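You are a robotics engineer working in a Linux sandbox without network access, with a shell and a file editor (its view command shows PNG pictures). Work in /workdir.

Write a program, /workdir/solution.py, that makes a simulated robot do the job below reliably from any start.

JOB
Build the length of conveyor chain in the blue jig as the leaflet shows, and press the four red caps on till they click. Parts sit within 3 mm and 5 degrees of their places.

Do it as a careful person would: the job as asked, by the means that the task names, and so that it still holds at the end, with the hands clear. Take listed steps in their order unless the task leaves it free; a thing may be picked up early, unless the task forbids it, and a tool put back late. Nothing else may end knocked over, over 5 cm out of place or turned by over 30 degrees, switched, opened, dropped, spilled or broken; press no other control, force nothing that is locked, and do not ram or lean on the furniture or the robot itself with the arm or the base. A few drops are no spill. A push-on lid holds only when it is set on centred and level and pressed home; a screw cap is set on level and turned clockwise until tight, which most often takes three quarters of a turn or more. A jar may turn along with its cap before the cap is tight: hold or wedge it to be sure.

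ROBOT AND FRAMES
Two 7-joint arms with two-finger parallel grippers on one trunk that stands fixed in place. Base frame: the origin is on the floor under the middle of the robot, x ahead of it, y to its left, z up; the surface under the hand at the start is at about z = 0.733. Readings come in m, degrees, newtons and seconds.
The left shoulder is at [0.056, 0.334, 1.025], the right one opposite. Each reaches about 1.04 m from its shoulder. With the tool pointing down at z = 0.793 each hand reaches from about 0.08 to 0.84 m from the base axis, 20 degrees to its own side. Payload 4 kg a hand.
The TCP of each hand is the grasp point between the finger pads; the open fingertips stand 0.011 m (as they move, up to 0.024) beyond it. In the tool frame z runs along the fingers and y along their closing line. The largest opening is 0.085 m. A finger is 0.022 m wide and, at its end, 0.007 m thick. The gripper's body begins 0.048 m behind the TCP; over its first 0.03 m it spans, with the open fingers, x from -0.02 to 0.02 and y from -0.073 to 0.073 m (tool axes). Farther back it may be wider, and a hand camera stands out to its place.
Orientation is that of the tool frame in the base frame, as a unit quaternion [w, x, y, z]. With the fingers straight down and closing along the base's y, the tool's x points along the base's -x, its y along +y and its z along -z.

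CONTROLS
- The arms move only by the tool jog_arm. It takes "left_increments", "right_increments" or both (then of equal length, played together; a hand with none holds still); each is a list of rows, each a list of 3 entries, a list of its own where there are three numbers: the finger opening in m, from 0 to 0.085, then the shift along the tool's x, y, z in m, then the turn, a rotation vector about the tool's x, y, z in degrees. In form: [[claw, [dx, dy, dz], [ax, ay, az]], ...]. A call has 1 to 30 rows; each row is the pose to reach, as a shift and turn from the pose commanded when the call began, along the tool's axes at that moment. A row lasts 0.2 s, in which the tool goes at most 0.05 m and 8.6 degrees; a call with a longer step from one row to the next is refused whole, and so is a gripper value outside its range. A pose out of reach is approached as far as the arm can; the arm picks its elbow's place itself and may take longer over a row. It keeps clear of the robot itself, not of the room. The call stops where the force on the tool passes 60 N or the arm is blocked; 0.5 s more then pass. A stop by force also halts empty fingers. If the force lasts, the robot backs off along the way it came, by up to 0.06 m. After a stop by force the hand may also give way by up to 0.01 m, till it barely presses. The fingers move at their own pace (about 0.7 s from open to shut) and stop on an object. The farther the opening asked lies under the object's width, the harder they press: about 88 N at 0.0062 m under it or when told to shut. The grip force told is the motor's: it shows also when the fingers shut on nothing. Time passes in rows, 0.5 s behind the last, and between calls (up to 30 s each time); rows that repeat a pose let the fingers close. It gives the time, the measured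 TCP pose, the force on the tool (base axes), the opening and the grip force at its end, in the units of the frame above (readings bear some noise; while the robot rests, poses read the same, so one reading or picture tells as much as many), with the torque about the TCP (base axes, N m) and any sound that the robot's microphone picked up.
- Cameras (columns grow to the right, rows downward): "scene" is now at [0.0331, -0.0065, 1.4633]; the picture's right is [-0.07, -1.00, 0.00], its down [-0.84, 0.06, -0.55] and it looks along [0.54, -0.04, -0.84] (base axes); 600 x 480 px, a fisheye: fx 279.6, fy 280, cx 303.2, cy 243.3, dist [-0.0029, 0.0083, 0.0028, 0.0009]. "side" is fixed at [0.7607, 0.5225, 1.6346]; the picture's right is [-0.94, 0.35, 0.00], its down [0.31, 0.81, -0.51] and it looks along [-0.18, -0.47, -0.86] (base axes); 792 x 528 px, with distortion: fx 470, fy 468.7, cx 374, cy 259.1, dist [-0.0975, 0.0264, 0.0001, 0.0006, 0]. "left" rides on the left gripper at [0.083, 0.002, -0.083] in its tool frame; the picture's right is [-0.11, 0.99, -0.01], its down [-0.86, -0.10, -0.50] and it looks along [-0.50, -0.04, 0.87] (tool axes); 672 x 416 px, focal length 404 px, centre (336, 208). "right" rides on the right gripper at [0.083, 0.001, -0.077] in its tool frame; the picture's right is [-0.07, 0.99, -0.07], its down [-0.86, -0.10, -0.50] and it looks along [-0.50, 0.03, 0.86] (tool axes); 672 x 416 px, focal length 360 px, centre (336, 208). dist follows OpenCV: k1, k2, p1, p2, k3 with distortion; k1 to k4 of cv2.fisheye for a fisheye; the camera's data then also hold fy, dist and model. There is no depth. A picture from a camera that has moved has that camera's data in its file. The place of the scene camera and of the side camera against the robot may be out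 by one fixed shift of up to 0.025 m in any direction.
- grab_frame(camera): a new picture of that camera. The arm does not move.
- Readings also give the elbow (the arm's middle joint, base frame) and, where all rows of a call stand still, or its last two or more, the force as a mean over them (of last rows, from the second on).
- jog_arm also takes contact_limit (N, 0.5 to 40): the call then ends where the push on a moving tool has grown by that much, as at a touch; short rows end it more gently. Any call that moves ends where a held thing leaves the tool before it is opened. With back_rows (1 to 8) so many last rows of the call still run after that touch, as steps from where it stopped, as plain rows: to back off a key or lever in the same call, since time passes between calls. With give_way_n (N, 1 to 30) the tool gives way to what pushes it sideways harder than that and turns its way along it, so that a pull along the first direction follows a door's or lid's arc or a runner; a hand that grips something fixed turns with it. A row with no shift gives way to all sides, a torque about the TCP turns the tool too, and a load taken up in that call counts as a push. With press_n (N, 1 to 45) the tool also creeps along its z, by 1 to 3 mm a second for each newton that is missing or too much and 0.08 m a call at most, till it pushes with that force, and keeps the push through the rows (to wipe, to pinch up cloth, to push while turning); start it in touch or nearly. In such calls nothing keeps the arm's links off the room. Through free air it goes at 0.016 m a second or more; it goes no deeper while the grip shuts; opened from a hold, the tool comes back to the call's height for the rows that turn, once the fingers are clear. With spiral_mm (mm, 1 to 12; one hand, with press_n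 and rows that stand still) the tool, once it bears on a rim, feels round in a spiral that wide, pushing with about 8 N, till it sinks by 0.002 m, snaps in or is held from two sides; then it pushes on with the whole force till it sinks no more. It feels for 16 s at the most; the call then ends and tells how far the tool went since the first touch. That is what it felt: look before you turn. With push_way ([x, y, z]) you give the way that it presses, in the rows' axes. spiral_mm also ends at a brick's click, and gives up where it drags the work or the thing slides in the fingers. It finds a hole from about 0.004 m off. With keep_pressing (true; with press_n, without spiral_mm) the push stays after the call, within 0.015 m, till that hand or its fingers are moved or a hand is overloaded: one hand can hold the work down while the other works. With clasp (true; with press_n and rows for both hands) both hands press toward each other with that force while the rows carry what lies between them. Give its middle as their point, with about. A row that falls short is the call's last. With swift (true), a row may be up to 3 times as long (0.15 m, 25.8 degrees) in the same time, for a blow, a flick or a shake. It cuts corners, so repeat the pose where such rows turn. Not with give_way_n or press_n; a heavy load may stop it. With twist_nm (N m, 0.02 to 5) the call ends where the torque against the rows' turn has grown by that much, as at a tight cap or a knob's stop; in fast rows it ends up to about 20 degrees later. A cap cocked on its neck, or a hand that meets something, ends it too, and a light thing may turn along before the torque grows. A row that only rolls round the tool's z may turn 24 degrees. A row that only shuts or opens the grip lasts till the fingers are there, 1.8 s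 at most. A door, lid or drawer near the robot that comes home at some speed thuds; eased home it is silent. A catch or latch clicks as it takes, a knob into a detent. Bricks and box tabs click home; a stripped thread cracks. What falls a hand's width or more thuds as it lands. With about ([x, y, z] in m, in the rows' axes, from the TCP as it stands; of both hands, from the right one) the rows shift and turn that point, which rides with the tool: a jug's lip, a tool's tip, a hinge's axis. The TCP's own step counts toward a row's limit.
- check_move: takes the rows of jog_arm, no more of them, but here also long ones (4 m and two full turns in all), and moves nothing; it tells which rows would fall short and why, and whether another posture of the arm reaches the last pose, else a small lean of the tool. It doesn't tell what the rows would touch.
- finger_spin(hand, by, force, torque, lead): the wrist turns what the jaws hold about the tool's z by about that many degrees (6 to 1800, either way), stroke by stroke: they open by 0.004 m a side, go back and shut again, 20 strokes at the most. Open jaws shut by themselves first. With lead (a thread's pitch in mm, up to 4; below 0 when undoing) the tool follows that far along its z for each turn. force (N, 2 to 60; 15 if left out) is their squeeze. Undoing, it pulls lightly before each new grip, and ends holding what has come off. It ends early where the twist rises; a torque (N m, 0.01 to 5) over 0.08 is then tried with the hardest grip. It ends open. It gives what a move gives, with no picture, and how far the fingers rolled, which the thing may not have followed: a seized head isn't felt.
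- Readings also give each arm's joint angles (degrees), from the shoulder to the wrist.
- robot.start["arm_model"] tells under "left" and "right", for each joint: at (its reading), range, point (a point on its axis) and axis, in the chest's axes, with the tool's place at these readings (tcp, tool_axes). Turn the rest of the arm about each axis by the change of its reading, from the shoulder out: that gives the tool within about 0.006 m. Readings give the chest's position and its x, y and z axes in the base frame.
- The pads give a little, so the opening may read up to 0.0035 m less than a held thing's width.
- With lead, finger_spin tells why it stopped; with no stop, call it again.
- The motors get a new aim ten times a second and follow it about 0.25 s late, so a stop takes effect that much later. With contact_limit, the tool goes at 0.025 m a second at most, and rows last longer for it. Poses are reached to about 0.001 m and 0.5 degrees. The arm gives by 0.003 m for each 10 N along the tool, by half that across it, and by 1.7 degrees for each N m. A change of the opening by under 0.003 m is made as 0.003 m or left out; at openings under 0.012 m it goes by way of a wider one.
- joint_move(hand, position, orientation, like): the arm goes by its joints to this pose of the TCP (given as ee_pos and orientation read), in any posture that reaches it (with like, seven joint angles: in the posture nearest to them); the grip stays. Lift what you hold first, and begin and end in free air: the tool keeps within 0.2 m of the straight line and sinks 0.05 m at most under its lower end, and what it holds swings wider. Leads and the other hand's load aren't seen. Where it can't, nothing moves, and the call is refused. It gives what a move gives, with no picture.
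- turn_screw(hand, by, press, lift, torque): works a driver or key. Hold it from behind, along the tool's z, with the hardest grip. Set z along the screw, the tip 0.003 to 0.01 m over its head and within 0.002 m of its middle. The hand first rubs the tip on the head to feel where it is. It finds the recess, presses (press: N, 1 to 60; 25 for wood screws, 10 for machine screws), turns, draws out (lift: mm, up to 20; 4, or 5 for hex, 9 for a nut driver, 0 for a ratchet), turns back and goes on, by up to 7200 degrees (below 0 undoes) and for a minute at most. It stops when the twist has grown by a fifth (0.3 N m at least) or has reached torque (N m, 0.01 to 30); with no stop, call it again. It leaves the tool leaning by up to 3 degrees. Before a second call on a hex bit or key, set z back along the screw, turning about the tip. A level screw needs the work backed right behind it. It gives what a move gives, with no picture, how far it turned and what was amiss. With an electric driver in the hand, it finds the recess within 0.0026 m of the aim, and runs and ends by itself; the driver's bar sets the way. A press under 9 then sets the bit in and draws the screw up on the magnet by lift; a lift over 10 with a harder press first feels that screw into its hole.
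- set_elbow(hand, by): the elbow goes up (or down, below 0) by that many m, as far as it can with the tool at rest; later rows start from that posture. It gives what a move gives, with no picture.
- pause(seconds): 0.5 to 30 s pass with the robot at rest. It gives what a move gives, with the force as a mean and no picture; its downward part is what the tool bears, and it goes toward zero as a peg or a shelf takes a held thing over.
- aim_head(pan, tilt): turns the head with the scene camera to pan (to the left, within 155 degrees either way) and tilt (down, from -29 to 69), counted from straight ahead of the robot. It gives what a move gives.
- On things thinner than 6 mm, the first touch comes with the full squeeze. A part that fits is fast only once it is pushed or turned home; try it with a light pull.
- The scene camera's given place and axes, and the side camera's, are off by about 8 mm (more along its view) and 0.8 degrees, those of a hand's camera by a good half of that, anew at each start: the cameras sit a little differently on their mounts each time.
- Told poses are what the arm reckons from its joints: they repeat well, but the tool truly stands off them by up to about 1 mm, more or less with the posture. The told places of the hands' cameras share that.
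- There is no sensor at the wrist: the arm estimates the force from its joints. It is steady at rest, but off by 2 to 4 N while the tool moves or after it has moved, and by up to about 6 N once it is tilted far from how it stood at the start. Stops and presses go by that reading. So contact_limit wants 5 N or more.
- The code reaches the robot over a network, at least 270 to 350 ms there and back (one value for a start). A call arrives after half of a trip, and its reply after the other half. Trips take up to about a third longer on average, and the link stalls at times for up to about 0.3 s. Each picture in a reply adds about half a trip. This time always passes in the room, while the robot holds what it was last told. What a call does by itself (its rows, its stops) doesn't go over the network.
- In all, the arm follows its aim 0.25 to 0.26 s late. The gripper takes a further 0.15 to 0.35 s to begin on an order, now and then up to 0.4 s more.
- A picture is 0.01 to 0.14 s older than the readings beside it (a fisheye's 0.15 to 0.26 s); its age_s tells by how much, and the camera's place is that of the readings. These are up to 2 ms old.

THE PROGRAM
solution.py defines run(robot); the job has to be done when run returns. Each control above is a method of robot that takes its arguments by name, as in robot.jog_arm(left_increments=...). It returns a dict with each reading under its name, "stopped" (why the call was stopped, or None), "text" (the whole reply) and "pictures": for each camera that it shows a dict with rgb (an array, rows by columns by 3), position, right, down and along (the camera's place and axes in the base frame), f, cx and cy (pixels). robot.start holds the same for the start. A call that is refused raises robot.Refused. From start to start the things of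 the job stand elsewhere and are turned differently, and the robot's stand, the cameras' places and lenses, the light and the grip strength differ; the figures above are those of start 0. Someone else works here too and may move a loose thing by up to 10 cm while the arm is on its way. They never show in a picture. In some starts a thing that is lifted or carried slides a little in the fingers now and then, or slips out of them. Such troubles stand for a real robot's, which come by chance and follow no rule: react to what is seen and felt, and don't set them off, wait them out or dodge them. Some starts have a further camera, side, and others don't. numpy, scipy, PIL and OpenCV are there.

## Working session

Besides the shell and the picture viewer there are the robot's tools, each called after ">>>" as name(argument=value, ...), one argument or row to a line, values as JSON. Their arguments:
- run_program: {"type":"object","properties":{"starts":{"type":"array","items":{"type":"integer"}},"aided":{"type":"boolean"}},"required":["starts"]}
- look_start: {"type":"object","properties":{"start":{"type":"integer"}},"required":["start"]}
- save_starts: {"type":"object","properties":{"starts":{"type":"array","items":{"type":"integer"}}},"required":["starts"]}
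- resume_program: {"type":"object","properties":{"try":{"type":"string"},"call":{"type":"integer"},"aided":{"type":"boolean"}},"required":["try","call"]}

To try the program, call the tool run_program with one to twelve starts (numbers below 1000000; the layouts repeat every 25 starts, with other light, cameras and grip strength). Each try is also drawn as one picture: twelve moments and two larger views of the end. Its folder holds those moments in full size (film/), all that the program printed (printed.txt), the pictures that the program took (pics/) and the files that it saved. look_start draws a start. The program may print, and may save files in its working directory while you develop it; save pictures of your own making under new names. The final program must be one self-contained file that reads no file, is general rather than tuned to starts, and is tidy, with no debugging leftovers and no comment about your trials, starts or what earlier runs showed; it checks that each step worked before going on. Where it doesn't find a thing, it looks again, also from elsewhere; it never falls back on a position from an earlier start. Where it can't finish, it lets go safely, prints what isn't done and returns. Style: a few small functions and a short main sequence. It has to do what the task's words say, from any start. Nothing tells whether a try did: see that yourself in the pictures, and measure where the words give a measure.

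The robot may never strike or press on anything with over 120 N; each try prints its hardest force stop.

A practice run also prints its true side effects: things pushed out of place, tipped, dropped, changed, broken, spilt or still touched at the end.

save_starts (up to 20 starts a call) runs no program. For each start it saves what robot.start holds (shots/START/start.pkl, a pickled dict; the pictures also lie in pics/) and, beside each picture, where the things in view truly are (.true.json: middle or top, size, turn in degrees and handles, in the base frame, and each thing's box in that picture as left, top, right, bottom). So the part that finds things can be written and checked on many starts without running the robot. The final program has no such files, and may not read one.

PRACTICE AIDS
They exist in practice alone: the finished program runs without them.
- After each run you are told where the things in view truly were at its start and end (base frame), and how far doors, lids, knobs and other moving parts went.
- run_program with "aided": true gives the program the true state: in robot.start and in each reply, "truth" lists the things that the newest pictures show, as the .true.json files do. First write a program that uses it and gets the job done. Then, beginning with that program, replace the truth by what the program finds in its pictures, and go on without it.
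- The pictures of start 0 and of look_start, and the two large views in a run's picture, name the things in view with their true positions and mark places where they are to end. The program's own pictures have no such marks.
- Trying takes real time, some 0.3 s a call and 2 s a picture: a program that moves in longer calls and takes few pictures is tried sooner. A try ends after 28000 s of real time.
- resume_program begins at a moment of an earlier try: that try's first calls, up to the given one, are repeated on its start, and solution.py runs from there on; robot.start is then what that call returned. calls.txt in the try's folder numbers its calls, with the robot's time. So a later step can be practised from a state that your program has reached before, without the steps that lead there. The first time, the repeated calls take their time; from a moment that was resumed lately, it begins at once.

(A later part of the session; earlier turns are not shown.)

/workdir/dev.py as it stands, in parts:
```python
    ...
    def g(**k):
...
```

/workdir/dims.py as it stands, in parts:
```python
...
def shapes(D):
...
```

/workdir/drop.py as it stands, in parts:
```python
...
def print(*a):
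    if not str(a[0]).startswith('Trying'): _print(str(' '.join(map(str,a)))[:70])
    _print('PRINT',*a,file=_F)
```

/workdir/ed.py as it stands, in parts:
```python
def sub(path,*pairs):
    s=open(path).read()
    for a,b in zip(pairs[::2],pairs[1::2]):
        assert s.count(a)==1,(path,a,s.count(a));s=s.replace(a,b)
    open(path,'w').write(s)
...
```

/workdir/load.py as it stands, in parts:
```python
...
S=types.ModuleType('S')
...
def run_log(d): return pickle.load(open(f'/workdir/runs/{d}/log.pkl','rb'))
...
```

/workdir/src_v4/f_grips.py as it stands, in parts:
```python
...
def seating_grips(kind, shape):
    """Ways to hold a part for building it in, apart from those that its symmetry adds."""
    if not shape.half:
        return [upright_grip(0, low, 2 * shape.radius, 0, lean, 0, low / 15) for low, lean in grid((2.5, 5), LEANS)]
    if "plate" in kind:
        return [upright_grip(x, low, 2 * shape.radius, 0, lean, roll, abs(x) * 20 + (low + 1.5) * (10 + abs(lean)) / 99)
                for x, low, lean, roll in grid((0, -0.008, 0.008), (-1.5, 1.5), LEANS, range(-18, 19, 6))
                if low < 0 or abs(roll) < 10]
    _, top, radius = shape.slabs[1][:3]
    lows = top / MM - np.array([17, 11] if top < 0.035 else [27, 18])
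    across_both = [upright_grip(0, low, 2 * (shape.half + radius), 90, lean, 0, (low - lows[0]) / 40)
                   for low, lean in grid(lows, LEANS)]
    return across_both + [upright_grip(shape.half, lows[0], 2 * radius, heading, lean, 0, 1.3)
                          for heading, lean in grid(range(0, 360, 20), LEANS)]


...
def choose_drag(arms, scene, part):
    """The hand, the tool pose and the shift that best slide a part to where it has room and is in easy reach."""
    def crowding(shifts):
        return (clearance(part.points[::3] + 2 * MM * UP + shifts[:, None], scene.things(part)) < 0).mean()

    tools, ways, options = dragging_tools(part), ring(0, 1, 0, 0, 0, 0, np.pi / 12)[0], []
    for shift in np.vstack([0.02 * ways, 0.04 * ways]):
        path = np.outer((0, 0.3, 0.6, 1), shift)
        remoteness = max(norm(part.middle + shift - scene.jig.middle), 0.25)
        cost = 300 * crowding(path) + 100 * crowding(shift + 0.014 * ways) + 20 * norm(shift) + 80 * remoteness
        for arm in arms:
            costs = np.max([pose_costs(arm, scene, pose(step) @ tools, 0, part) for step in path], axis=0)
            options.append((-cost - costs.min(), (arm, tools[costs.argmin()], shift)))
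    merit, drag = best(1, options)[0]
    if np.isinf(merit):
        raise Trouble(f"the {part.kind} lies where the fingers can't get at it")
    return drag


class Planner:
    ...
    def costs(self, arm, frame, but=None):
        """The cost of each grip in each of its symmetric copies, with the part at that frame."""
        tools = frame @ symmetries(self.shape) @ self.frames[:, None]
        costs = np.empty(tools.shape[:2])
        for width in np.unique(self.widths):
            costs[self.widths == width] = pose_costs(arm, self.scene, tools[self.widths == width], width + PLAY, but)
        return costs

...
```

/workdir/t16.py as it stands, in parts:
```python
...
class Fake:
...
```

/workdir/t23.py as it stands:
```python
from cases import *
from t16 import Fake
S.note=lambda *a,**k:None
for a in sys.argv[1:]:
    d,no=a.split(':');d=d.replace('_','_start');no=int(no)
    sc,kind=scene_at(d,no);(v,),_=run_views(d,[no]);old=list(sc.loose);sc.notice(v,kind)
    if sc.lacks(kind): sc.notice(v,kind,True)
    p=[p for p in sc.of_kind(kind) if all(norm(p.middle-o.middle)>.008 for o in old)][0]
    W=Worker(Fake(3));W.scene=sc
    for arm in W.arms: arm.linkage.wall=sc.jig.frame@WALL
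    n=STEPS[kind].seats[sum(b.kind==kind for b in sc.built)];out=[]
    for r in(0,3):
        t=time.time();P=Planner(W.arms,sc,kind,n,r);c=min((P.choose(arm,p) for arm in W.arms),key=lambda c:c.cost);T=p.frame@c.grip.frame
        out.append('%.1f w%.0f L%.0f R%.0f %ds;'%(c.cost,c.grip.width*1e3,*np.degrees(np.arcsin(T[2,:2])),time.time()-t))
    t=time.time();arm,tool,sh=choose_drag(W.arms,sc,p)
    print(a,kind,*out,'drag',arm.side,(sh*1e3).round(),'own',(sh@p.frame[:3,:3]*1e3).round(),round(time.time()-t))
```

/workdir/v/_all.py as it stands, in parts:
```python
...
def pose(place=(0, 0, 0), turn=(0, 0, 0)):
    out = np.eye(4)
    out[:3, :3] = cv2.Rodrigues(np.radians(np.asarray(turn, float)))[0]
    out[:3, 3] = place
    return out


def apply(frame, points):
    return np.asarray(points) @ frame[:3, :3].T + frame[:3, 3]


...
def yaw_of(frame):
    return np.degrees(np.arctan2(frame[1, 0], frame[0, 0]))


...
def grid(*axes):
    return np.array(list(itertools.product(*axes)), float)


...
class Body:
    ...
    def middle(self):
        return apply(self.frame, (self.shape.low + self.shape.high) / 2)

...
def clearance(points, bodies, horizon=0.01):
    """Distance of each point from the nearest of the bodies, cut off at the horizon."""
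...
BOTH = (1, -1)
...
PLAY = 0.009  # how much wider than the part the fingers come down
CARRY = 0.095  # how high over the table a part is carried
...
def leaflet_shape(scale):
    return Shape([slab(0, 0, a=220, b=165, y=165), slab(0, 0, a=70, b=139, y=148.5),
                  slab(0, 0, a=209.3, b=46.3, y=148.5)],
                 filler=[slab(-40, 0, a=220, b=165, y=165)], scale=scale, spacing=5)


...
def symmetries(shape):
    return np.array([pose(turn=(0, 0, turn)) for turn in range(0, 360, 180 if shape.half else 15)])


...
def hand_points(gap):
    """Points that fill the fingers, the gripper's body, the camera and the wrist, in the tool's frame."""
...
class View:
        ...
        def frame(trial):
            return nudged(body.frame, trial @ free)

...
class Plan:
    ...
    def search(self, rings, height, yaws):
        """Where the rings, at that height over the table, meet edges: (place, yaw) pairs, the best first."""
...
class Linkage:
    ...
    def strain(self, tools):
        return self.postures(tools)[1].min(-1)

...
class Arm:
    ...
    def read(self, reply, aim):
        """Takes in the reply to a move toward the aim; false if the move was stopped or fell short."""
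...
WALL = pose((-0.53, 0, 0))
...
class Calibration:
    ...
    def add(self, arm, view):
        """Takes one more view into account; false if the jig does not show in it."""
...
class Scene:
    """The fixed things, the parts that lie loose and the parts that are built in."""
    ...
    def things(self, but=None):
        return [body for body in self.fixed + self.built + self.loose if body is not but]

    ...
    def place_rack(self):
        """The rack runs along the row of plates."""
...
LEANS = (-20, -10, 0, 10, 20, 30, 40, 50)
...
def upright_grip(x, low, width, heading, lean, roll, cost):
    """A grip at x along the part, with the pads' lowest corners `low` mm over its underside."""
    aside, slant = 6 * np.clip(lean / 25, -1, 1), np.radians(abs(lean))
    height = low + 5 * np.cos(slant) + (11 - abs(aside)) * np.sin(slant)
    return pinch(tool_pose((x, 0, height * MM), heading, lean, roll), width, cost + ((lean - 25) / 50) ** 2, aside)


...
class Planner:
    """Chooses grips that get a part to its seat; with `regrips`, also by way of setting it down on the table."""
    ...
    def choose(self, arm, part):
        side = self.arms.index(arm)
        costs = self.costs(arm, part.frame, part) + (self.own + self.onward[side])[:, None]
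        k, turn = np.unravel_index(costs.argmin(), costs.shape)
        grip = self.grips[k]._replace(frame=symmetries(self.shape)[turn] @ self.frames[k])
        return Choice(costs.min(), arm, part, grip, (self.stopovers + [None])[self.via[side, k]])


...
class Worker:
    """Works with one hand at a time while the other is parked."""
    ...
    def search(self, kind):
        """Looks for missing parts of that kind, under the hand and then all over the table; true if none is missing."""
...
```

```bash
cd /workdir && cat > t27.py <<'E'
from cases import *
from t16 import Fake
S.note=lambda *a,**k:None
seen=set();W=Worker(Fake(3))
for f in sorted(glob.glob('runs/01[2-9]_*/log.pkl'))[::-1]:
    d=f.split('/')[1];st=int(d.split('start')[1])
    if st%25 in seen or (sys.argv[1:] and str(st%25) not in sys.argv[1:]): continue
    L=run_log(d);ST=[e for e in L if e['t']=='state']
    if len(ST)<16: continue
    seen.add(st%25);c=[e for e in L if e['t']=='cal'][0];sc=Scene(c['jig'],c['scale'])
    sc.loose=[Body(k,sc.shapes[k],f) for k,f in ST[0]['loose']];sc.place_rack();s=ST[15]
    far=max((p for p in sc.loose if 'plate' in p.kind),key=lambda p:p.middle[0]);far=Body('outer plate',sc.shapes['outer plate'],far.frame)
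    sc.loose=[Body(k,sc.shapes[k],f) for k,f in s['loose'] if k=='cap']+[far];sc.built=[Body(k,sc.shapes[k],f) for k,f in s['built']]
    sc.tall+=[Body(k,leaflet_shape(h[0]/.22),f) for k,f,h in s['fixed'] if k=='leaflet']
    for arm in W.arms: arm.linkage.wall=sc.jig.frame@WALL
    P=Planner(W.arms,sc,'outer plate',-2,0);out=[];f0=far.frame
    for dx in(0,.015):
      for yaw in(-20,-10,0,10,20):
        far.frame=pose(f0[:3,3]+(dx,0,0),(0,0,yaw_of(sc.racks[0].frame)+90+yaw));out.append(min(P.choose(a,far).cost for a in W.arms))
    print(st,f0[:3,3].round(3),np.round(out,1))
print(W.right.linkage.lengths,W.right.linkage.shoulder)
E
python3 t27.py
```

```text
224 [ 0.792 -0.325  0.753] [1.1 1.3 2.2 2.3 2.1 1.3 2.2 2.4 3.6 2.3]
223 [ 0.736 -0.372  0.745] [0.9 0.9 1.  1.  0.9 1.  1.  1.  1.1 1. ]
219 [ 0.812 -0.288  0.742] [2.5 2.6 2.8 3.7 3.7 2.9 3.8 3.9 3.9 3.8]
218 [ 0.758 -0.254  0.75 ] [1.  1.  1.1 1.2 1.4 1.  1.  1.2 1.4 1.6]
209 [ 0.695 -0.378  0.745] [0.8 0.8 0.9 0.9 0.9 0.9 0.8 0.9 0.9 0.9]
207 [ 0.837 -0.253  0.753] [2.6 3.6 inf inf 3.8 3.6 4.  inf inf 4.2]
206 [ 0.717 -0.446  0.737] [0.9 0.9 1.  1.  0.9 1.1 1.  1.1 1.1 1. ]
205 [ 0.715 -0.414  0.738] [0.9 0.9 0.9 0.8 0.9 1.  1.  1.  0.9 0.9]
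203 [ 0.801 -0.305  0.746] [2.3 2.6 2.2 1.1 1.  3.6 3.6 2.4 1.3 1.1]
202 [ 0.719 -0.304  0.747] [0.9 0.9 0.8 0.8 0.8 0.9 0.9 0.9 0.9 0.9]
201 [ 0.748 -0.392  0.739] [1.1 1.1 1.  0.9 0.9 1.2 1.3 1.2 1.  0.9]
200 [ 0.766 -0.283  0.748] [1.2 1.2 1.3 1.2 1.  1.3 2.2 2.2 2.1 1.1]
121 [ 0.846 -0.227  0.742] [3.6 3.8 inf inf inf 3.8 inf inf inf inf]
116 [ 0.755 -0.387  0.751] [1.  1.1 1.2 1.  0.9 1.1 1.2 2.1 1.1 1. ]
113 [ 0.721 -0.387  0.752] [1.  1.  0.9 0.9 0.9 1.  1.  1.  1.  0.9]
112 [ 0.779 -0.34   0.749] [2.2 2.1 1.1 1.  1.  2.3 2.3 1.3 1.1 1. ]
108 [ 0.73  -0.495  0.746] [1.1 1.1 1.1 0.9 0.9 1.2 1.3 1.3 1.1 0.9]
104 [ 0.827 -0.26   0.736] [3.7 3.8 3.7 2.3 1.2 3.9 inf 3.8 2.5 1.4]
111 [ 0.716 -0.342  0.746] [1.  1.  0.9 0.9 0.9 1.  1.  1.  0.9 0.9]
47 [ 0.654 -0.46   0.746] [0.8 0.7 0.8 0.8 0.8 0.8 0.8 0.8 0.8 0.8]
45 [ 0.753 -0.364  0.75 ] [1.1 1.1 1.2 1.2 1.3 1.3 1.4 1.3 1.4 1.6]
42 [ 0.631 -0.325  0.751] [0.8 0.8 0.8 0.8 0.8 0.8 0.8 0.8 0.8 0.9]
40 [ 0.718 -0.356  0.75 ] [1.  1.  0.9 0.9 0.9 1.  1.  1.  0.9 0.9]
39 [ 0.71  -0.265  0.742] [1.  0.9 0.9 0.9 0.9 1.  0.9 0.9 0.9 0.9]
35 [ 0.74  -0.433  0.743] [1.  1.  1.1 1.1 1.  1.1 1.1 1.2 1.3 1.1]
[0.42080529 0.31438348 0.30950065] [ 0.0584 -0.3352  1.0247]
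```

```bash
cd /workdir && cat > t28.py <<'E'
exec(open('t27.py').read().split("    P=Planner")[0]+'''
    arm=W.right;sh=far.shape;far.frame=pose(far.frame[:3,3],(0,0,yaw_of(sc.racks[0].frame)+90));print(st,far.frame[:3,3],c['scale'])
    for roll in(12,14,15,16,18,20,22):
        o=[]
        for low in(-1.5,0,1.5):
            G=[upright_grip(x,low,2*sh.radius,0,lean,k*roll,0) for x,lean,k in grid((0,-.008,.008),LEANS,BOTH)]
            T=(far.frame@symmetries(sh)[:,None]@np.array([g.frame for g in G])).reshape(-1,4,4);A=T.copy();A[:,2,3]=sc.table+CARRY+.03
            s=np.maximum(arm.linkage.strain(T),arm.linkage.strain(A));k=s.argmin();P=apply(T[k],hand_points(2*sh.radius+PLAY))
            o.append((round(s[k],2),round(norm(A[k,:3,3]-.3095*A[k,:3,2]-arm.linkage.shoulder),3),round(clearance(P,sc.things(far)).min()*1e3,1)))
        print(roll,np.array(o).ravel())
''')
E
python3 t28.py 7 21; grep -h -A4 'close' runs/01[2-9]_*/notes.txt | grep 'contact_limit=6' | grep -E 'R-?(9|1[0-9]) g(3[6-9]|4[01])' | cut -c1-110 | head -30
```

```text
207 [ 0.83723784 -0.25270794  0.75341933] 1.0148414682570759
12 [1.05  0.725 3.1   1.05  0.725 4.6   1.05  0.725 6.1  ]
14 [0.05  0.714 2.2   0.05  0.714 3.7   0.05  0.714 5.2  ]
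15 [0.04  0.708 1.8   0.04  0.708 3.3   0.04  0.708 4.8  ]
16 [0.03  0.703 1.4   0.03  0.703 2.9   0.03  0.703 4.4  ]
18 [0.02  0.691 0.5   0.02  0.691 2.    0.02  0.691 3.5  ]
20 [ 0.01  0.68 -0.3   0.01  0.68  1.2   0.01  0.68  2.7 ]
22 [ 0.01   0.672 -1.1    0.01   0.672  0.4    0.01   0.672  1.9  ]
121 [ 0.84560028 -0.22681038  0.74178524] 1.0462717769995613
12 [1.12 0.73 3.   1.12 0.73 4.5  1.12 0.73 6.  ]
14 [0.07 0.72 2.1  0.07 0.72 3.6  0.07 0.72 5.1 ]
15 [0.05  0.714 1.7   0.05  0.714 3.2   0.05  0.714 4.7  ]
16 [0.04  0.709 1.3   0.04  0.709 2.8   0.04  0.709 4.3  ]
18 [0.03  0.698 0.4   0.03  0.698 1.9   0.03  0.698 3.4  ]
20 [ 0.01   0.687 -0.4    0.01   0.687  1.1    0.01   0.687  2.6  ]
22 [ 0.01   0.676 -1.2    0.01   0.676  0.3    0.01   0.676  1.8  ]
  335 jog r 851.7 [0.839, -0.2236, 0.764] H79 L30 R15 g40.3 F [0.1, 0.1, 0.8] contact_limit=6
  367 jog r 959.6 [0.8302, -0.2476, 0.7732] H-75 L40 R-14 g39.3 F [1.7, -1.9, 0.4] contact_limit=6
  380 jog r 992.9 [0.83, -0.2481, 0.7734] H-73 L40 R-14 g39.3 F [1.1, -2.3, 0.0] contact_limit=6
  393 jog r 1026.1 [0.83, -0.2445, 0.7719] H-69 L50 R-11 g39.5 F [2.8, -2.1, 0.9] contact_limit=6
  406 jog r 1059.3 [0.8298, -0.2453, 0.7727] H-68 L50 R-11 g38.7 F [1.9, -3.9, 0.4] contact_limit=6
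  419 jog r 1091.2 [0.8311, -0.2527, 0.7742] H-76 L20 R-11 g39.5 F [2.1, -0.6, 1.2] contact_limit=6
  400 jog r 1020.3 [0.5043, -0.3326, 0.7679] H-98 L0 R-12 g36.8 F [-0.2, 0.9, 1.5] contact_limit=6
  412 jog r 1059.5 [0.5086, -0.3337, 0.7681] H-99 L-0 R-12 g36.8 F [-1.4, 0.0, 1.3] contact_limit=6
  424 jog r 1097.3 [0.5144, -0.3341, 0.7685] H-99 L-0 R-12 g36.8 F [-0.3, 1.0, 2.3] contact_limit=6
  436 jog r 1134.4 [0.5196, -0.336, 0.7687] H-100 L0 R-12 g36.5 F [0.0, 1.2, 1.8] contact_limit=6
  448 jog r 1167.2 [0.524, -0.3381, 0.7684] H79 L0 R12 g36.8 F [-1.0, 0.3, 2.4] contact_limit=6
  460 jog r 1198.4 [0.5298, -0.3392, 0.7684] H-101 L0 R-12 g36.5 F [0.2, 1.6, 2.1] contact_limit=6
  473 jog r 1240.4 [0.5359, -0.3223, 0.7686] H-88 L50 R-12 g36.8 F [0.4, 2.6, 2.1] contact_limit=6
  505 jog r 1327.4 [0.6196, -0.348, 0.7681] H-94 L0 R12 g36.8 F [-0.3, 0.1, 2.0] contact_limit=6
  517 jog r 1362.3 [0.5778, -0.3436, 0.7683] H86 L-0 R12 g36.8 F [0.9, 1.8, 2.3] contact_limit=6
  529 jog r 1396.2 [0.6191, -0.3483, 0.7683] H-93 L0 R12 g36.5 F [-0.5, 0.1, 2.5] contact_limit=6
  541 jog r 1428.6 [0.5784, -0.3432, 0.7684] H86 L-0 R12 g36.5 F [-0.4, 1.9, 1.3] contact_limit=6
  553 jog r 1462.5 [0.6212, -0.349, 0.7683] H-94 L0 R12 g36.5 F [-0.7, -0.5, 4.1] contact_limit=6
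  565 jog r 1496.9 [0.5792, -0.3451, 0.7682] H86 L0 R12 g36.5 F [-1.4, 1.7, 1.2] contact_limit=6
  577 jog r 1530.9 [0.6213, -0.3509, 0.768] H-94 L-0 R12 g36.8 F [-0.4, -0.6, 2.0] contact_limit=6
  589 jog r 1563.4 [0.5799, -0.3449, 0.7682] H85 L-0 R12 g37.1 F [-0.1, 1.1, 2.3] contact_limit=6
  601 jog r 1597.3 [0.6213, -0.3521, 0.7681] H-95 L0 R12 g36.5 F [-0.5, 0.9, 1.0] contact_limit=6
  613 jog r 1630.6 [0.5803, -0.345, 0.7684] H85 L0 R12 g37.1 F [-1.1, 1.8, 2.0] contact_limit=6
  325 jog r 960.5 [0.8513, -0.1723, 0.7655] H78 L18 R14 g40.0 F [3.3, -1.5, 1.6] contact_limit=6
  421 jog r 1151.2 [0.832, -0.2538, 0.774] H-75 L40 R-13 g39.6 F [1.5, 0.6, -0.4] contact_limit=6
  278 jog r 772.3 [0.6567, 0.0459, 0.7651] H-17 L0 R-15 g38.7 F [0.0, -1.4, 2.0] contact_limit=6
  507 jog r 1455.7 [0.5511, 0.065, 0.7971] H64 L15 R10 g37.8 F [-0.2, 1.0, 0.9] contact_limit=6
  305 jog r 808.2 [0.7929, 0.0331, 0.7636] H52 L19 R15 g38.7 F [0.1, 1.3, 1.3] contact_limit=6
  394 jog r 1063.3 [0.8229, -0.254, 0.7637] H80 L20 R11 g40.3 F [-0.2, 0.3, 2.1] contact_limit=6
  413 jog r 1102.6 [0.7973, -0.1828, 0.769] H94 L17 R9 g39.1 F [-0.1, -0.7, -1.1] contact_limit=6
```

```bash
cd /workdir && python3 - <<'E'
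import glob,re
for f in sorted(glob.glob('runs/01[2-9]_*/notes.txt')):
    L=open(f).read().split('\n')
    for i,l in enumerate(L):
        if l.startswith('close') and i+7<len(L) and 'contact_limit=6' in L[i+3] and re.search(r'R-?([5-9]|1[0-9]) g(3[6-9]|4[01])',L[i+3]):
            k=[x for x in L[:i] if x.startswith('=====')][-1]
            if 'plate' not in k: continue
            nx=next(x for x in L[i+4:] if x.startswith(('held','PRINT','DROP')))
            print(f[5:17],l.split('tilt=')[1],re.search(r'L\S+ R\S+',L[i+3]).group(0),re.search(r' g\d\S+',L[i+4]).group(0),nx[:62])
E
```

```text
013_start21/ [0] L30 R15  g32.9 held d [-0.2, -0.6, -0.0] [0.1, 0.1, -2.8] v58 sup 0.82 163
013_start21/ [0] L20 R5  g31.8 held d [0.3, -0.4, -0.0] [-0.2, -0.2, -0.6] v64 sup 0.86 140
013_start7/n [0] L40 R-5  g31.2 held d [-0.4, 0.4, 0.0] [-0.0, -0.3, 0.5] v59 sup 0.85 228
013_start7/n [0] L40 R-14  g32.8 PRINT Trying again: the fingers missed the outer plate.
013_start7/n [0] L40 R-14  g32.8 PRINT Trying again: the fingers missed the outer plate.
013_start7/n [0] L50 R-11  g33.3 PRINT Trying again: the fingers missed the outer plate.
013_start7/n [0] L50 R-11  g33.3 PRINT Trying again: the fingers missed the outer plate.
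013_start7/n [0] L20 R-11  g31.7 held d [0.7, -0.8, 0.0] [-0.3, 0.1, 0.9] v70 sup 0.83 267
014_start19/ [0] L10 R6  g30.4 held d [0.1, -0.3, 0.0] [-0.1, -0.3, -1.1] v70 sup 0.86 230
014_start23/ [0] L0 R-12  g21.2 PRINT Trying again: the fingers missed the inner plate.
014_start23/ [0] L-0 R-12  g20.0 PRINT Trying again: the fingers missed the inner plate.
014_start23/ [0] L-0 R-12  g20.3 PRINT Trying again: the fingers missed the inner plate.
014_start23/ [0] L0 R-12  g20.3 PRINT Trying again: the fingers missed the inner plate.
014_start23/ [0] L0 R12  g19.1 PRINT Trying again: the fingers missed the inner plate.
014_start23/ [0] L0 R-12  g20.9 PRINT Trying again: the fingers missed the inner plate.
014_start23/ [0] L50 R-12  g18.8 PRINT Trying again: the fingers missed the inner plate.
014_start23/ [0] L20 R-5  g28.1 held d [-0.0, 0.3, 1.9] [0.7, -0.5, 0.7] v80 sup 0.86 260
014_start23/ [0] L0 R12  g20.9 PRINT Trying again: the fingers missed the outer plate.
014_start23/ [0] L-0 R12  g20.9 PRINT Trying again: the fingers missed the outer plate.
014_start23/ [0] L0 R12  g20.9 PRINT Trying again: the fingers missed the outer plate.
014_start23/ [0] L-0 R12  g20.9 PRINT Trying again: the fingers missed the outer plate.
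014_start23/ [0] L0 R12  g20.3 PRINT Trying again: the fingers missed the outer plate.
014_start23/ [0] L0 R12  g20.3 PRINT Trying again: the fingers missed the outer plate.
014_start23/ [0] L-0 R12  g18.3 PRINT Trying again: the fingers missed the outer plate.
014_start23/ [0] L-0 R12  g20.9 PRINT Trying again: the fingers missed the outer plate.
014_start23/ [0] L0 R12  g20.9 PRINT Trying again: the fingers missed the outer plate.
014_start23/ [0] L0 R12  g20.9 PRINT Trying again: the fingers missed the outer plate.
014_start24/ [0] L20 R6  g30.0 held d [0.2, -0.2, 0.0] [0.2, -0.9, 0.1] v66 sup 0.83 271
016_start29/ [0] L50 R-8  g31.1 held d [-0.0, -0.3, -0.0] [-0.1, -0.3, -0.3] v60 sup 0.88 162
017_start107 [0] L40 R-5  g31.2 held d [0.1, 0.3, -0.0] [-0.0, -0.0, 0.0] v69 sup 0.79 150
017_start107 [0] L40 R-13  g33.2 DROP tilt=5.07
018_start103 [0] L40 R-5  g28.5 DROP tilt=12.22
018_start104 [0] L50 R-8  g29.6 held d [0.8, -3.1, 1.6] [-2.6, -0.3, 2.1] v66 sup 0.55 180
018_start104 [12] L15 R10  g29.6 held d [1.2, 0.4, -1.5] [9.3, -5.3, -0.3] v84 sup 0.85 219
018_start107 [0] L40 R-5  g31.2 DROP tilt=14.46
018_start121 [0] L20 R11  g32.3 DROP tilt=7.72
018_start121 [0] L20 R5  g31.9 held d [0.2, -0.4, 0.0] [0.2, -0.1, 0.3] v71 sup 0.75 184
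019_start203 [0] L30 R-6  g28.0 held d [-0.2, -0.3, 0.0] [0.2, -0.1, -0.5] v54 sup 0.8 180
019_start207 [0] L10 R6  g30.7 held d [-0.5, -0.3, -0.0] [-0.2, 0.4, 0.2] v59 sup 0.84 250
019_start207 [14] L16 R7  g30.7 PRINT Trying again: the outer plate slipped out of the fingers
019_start207 [13] L17 R9  g30.7 held d [0.1, -0.3, 0.0] [0.4, 0.3, 0.0] v66 sup 0.82 242
019_start219 [0] L10 R6  g30.3 held d [0.4, -0.4, -0.0] [-0.1, -0.5, 0.1] v62 sup 0.85 164
019_start224 [0] L20 R6  g30.0 held d [-0.2, -0.3, 0.0] [0.2, -1.2, 0.1] v58 sup 0.77 292
```

```bash
cd /workdir && python3 - <<'E'
from ed import *
sub('src/f_grips.py',"range(-18, 19, 6)","range(-20, 21, 5)",
"""        remoteness = max(norm(part.middle + shift - scene.jig.middle), 0.25)
        cost = 300 * crowding(path) + 100 * crowding(shift + 0.014 * ways) + 20 * norm(shift) + 80 * remoteness
""","""        cost = 300 * crowding(path) + 100 * crowding(shift + 0.014 * ways) + 50 * norm(shift)
""",
"""            options.append((-cost - costs.min(), (arm, tools[costs.argmin()], shift)))
""","""            stretch = max(norm(part.middle + shift - arm.linkage.shoulder), 0.7)
            options.append((-cost - costs.min() - 45 * stretch, (arm, tools[costs.argmin()], shift)))
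""")
E
python3 t27.py 7 21 4 19 3; sed -i 's/runs\/01\[2-9\]/runs\/0[12][0-9]/' cases.py; python3 t23.py 019_207:61 018_107:74 018_107:75 018_104:71
```

```text
219 [ 0.812 -0.288  0.742] [2.3 2.5 3.3 3.3 3.2 3.3 3.3 3.5 3.8 4.6]
207 [ 0.837 -0.253  0.753] [2.7 3.2 4.7 4.8 3.5 3.2 4.6 inf inf 4.8]
203 [ 0.801 -0.305  0.746] [2.1 3.  2.1 1.1 1.  3.1 3.2 3.  1.3 1.1]
121 [ 0.846 -0.227  0.742] [3.1 3.6 4.8 5.  4.8 3.5 4.8 inf inf inf]
104 [ 0.827 -0.26   0.736] [3.2 4.6 3.2 2.2 1.2 4.7 4.8 4.6 3.2 1.4]
[0.42080529 0.31438348 0.30950065] [ 0.0584 -0.3352  1.0247]
019_207:61 outer plate 5.1 w30 L19 R-15 0s; 5.1 w30 L19 R-15 3s; drag right [-20.  -3.   0.] own [-1. 20.  0.] 4
018_107:74 outer plate inf w30 L-17 R17 0s; inf w30 L-17 R17 3s; drag right [ 12. -16.   0.] own [-18.  -8.   1.] 2
018_107:75 outer plate inf w30 L-19 R20 0s; inf w30 L-19 R20 3s; drag right [-12. -16.   0.] own [-12.  16.   0.] 2
018_104:71 outer plate inf w29 L-18 R18 1s; inf w29 L-18 R18 2s; drag right [-12. -16.   0.] own [-13.  15.  -0.] 10
```

```bash
cd /workdir && grep -n "stretch\|range(-20, 21, 5)" src/f_grips.py && ./build.sh dev.py && rm -rf src_v4 && cp -r src src_v4
```

```text
28:                for x, low, lean, roll in grid((0, -0.008, 0.008), (-1.5, 1.5), LEANS, range(-20, 21, 5))
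109:            stretch = max(norm(part.middle + shift - arm.linkage.shoulder), 0.7)
110:            options.append((-cost - costs.min() - 45 * stretch, (arm, tools[costs.argmin()], shift)))
1589 lines
```

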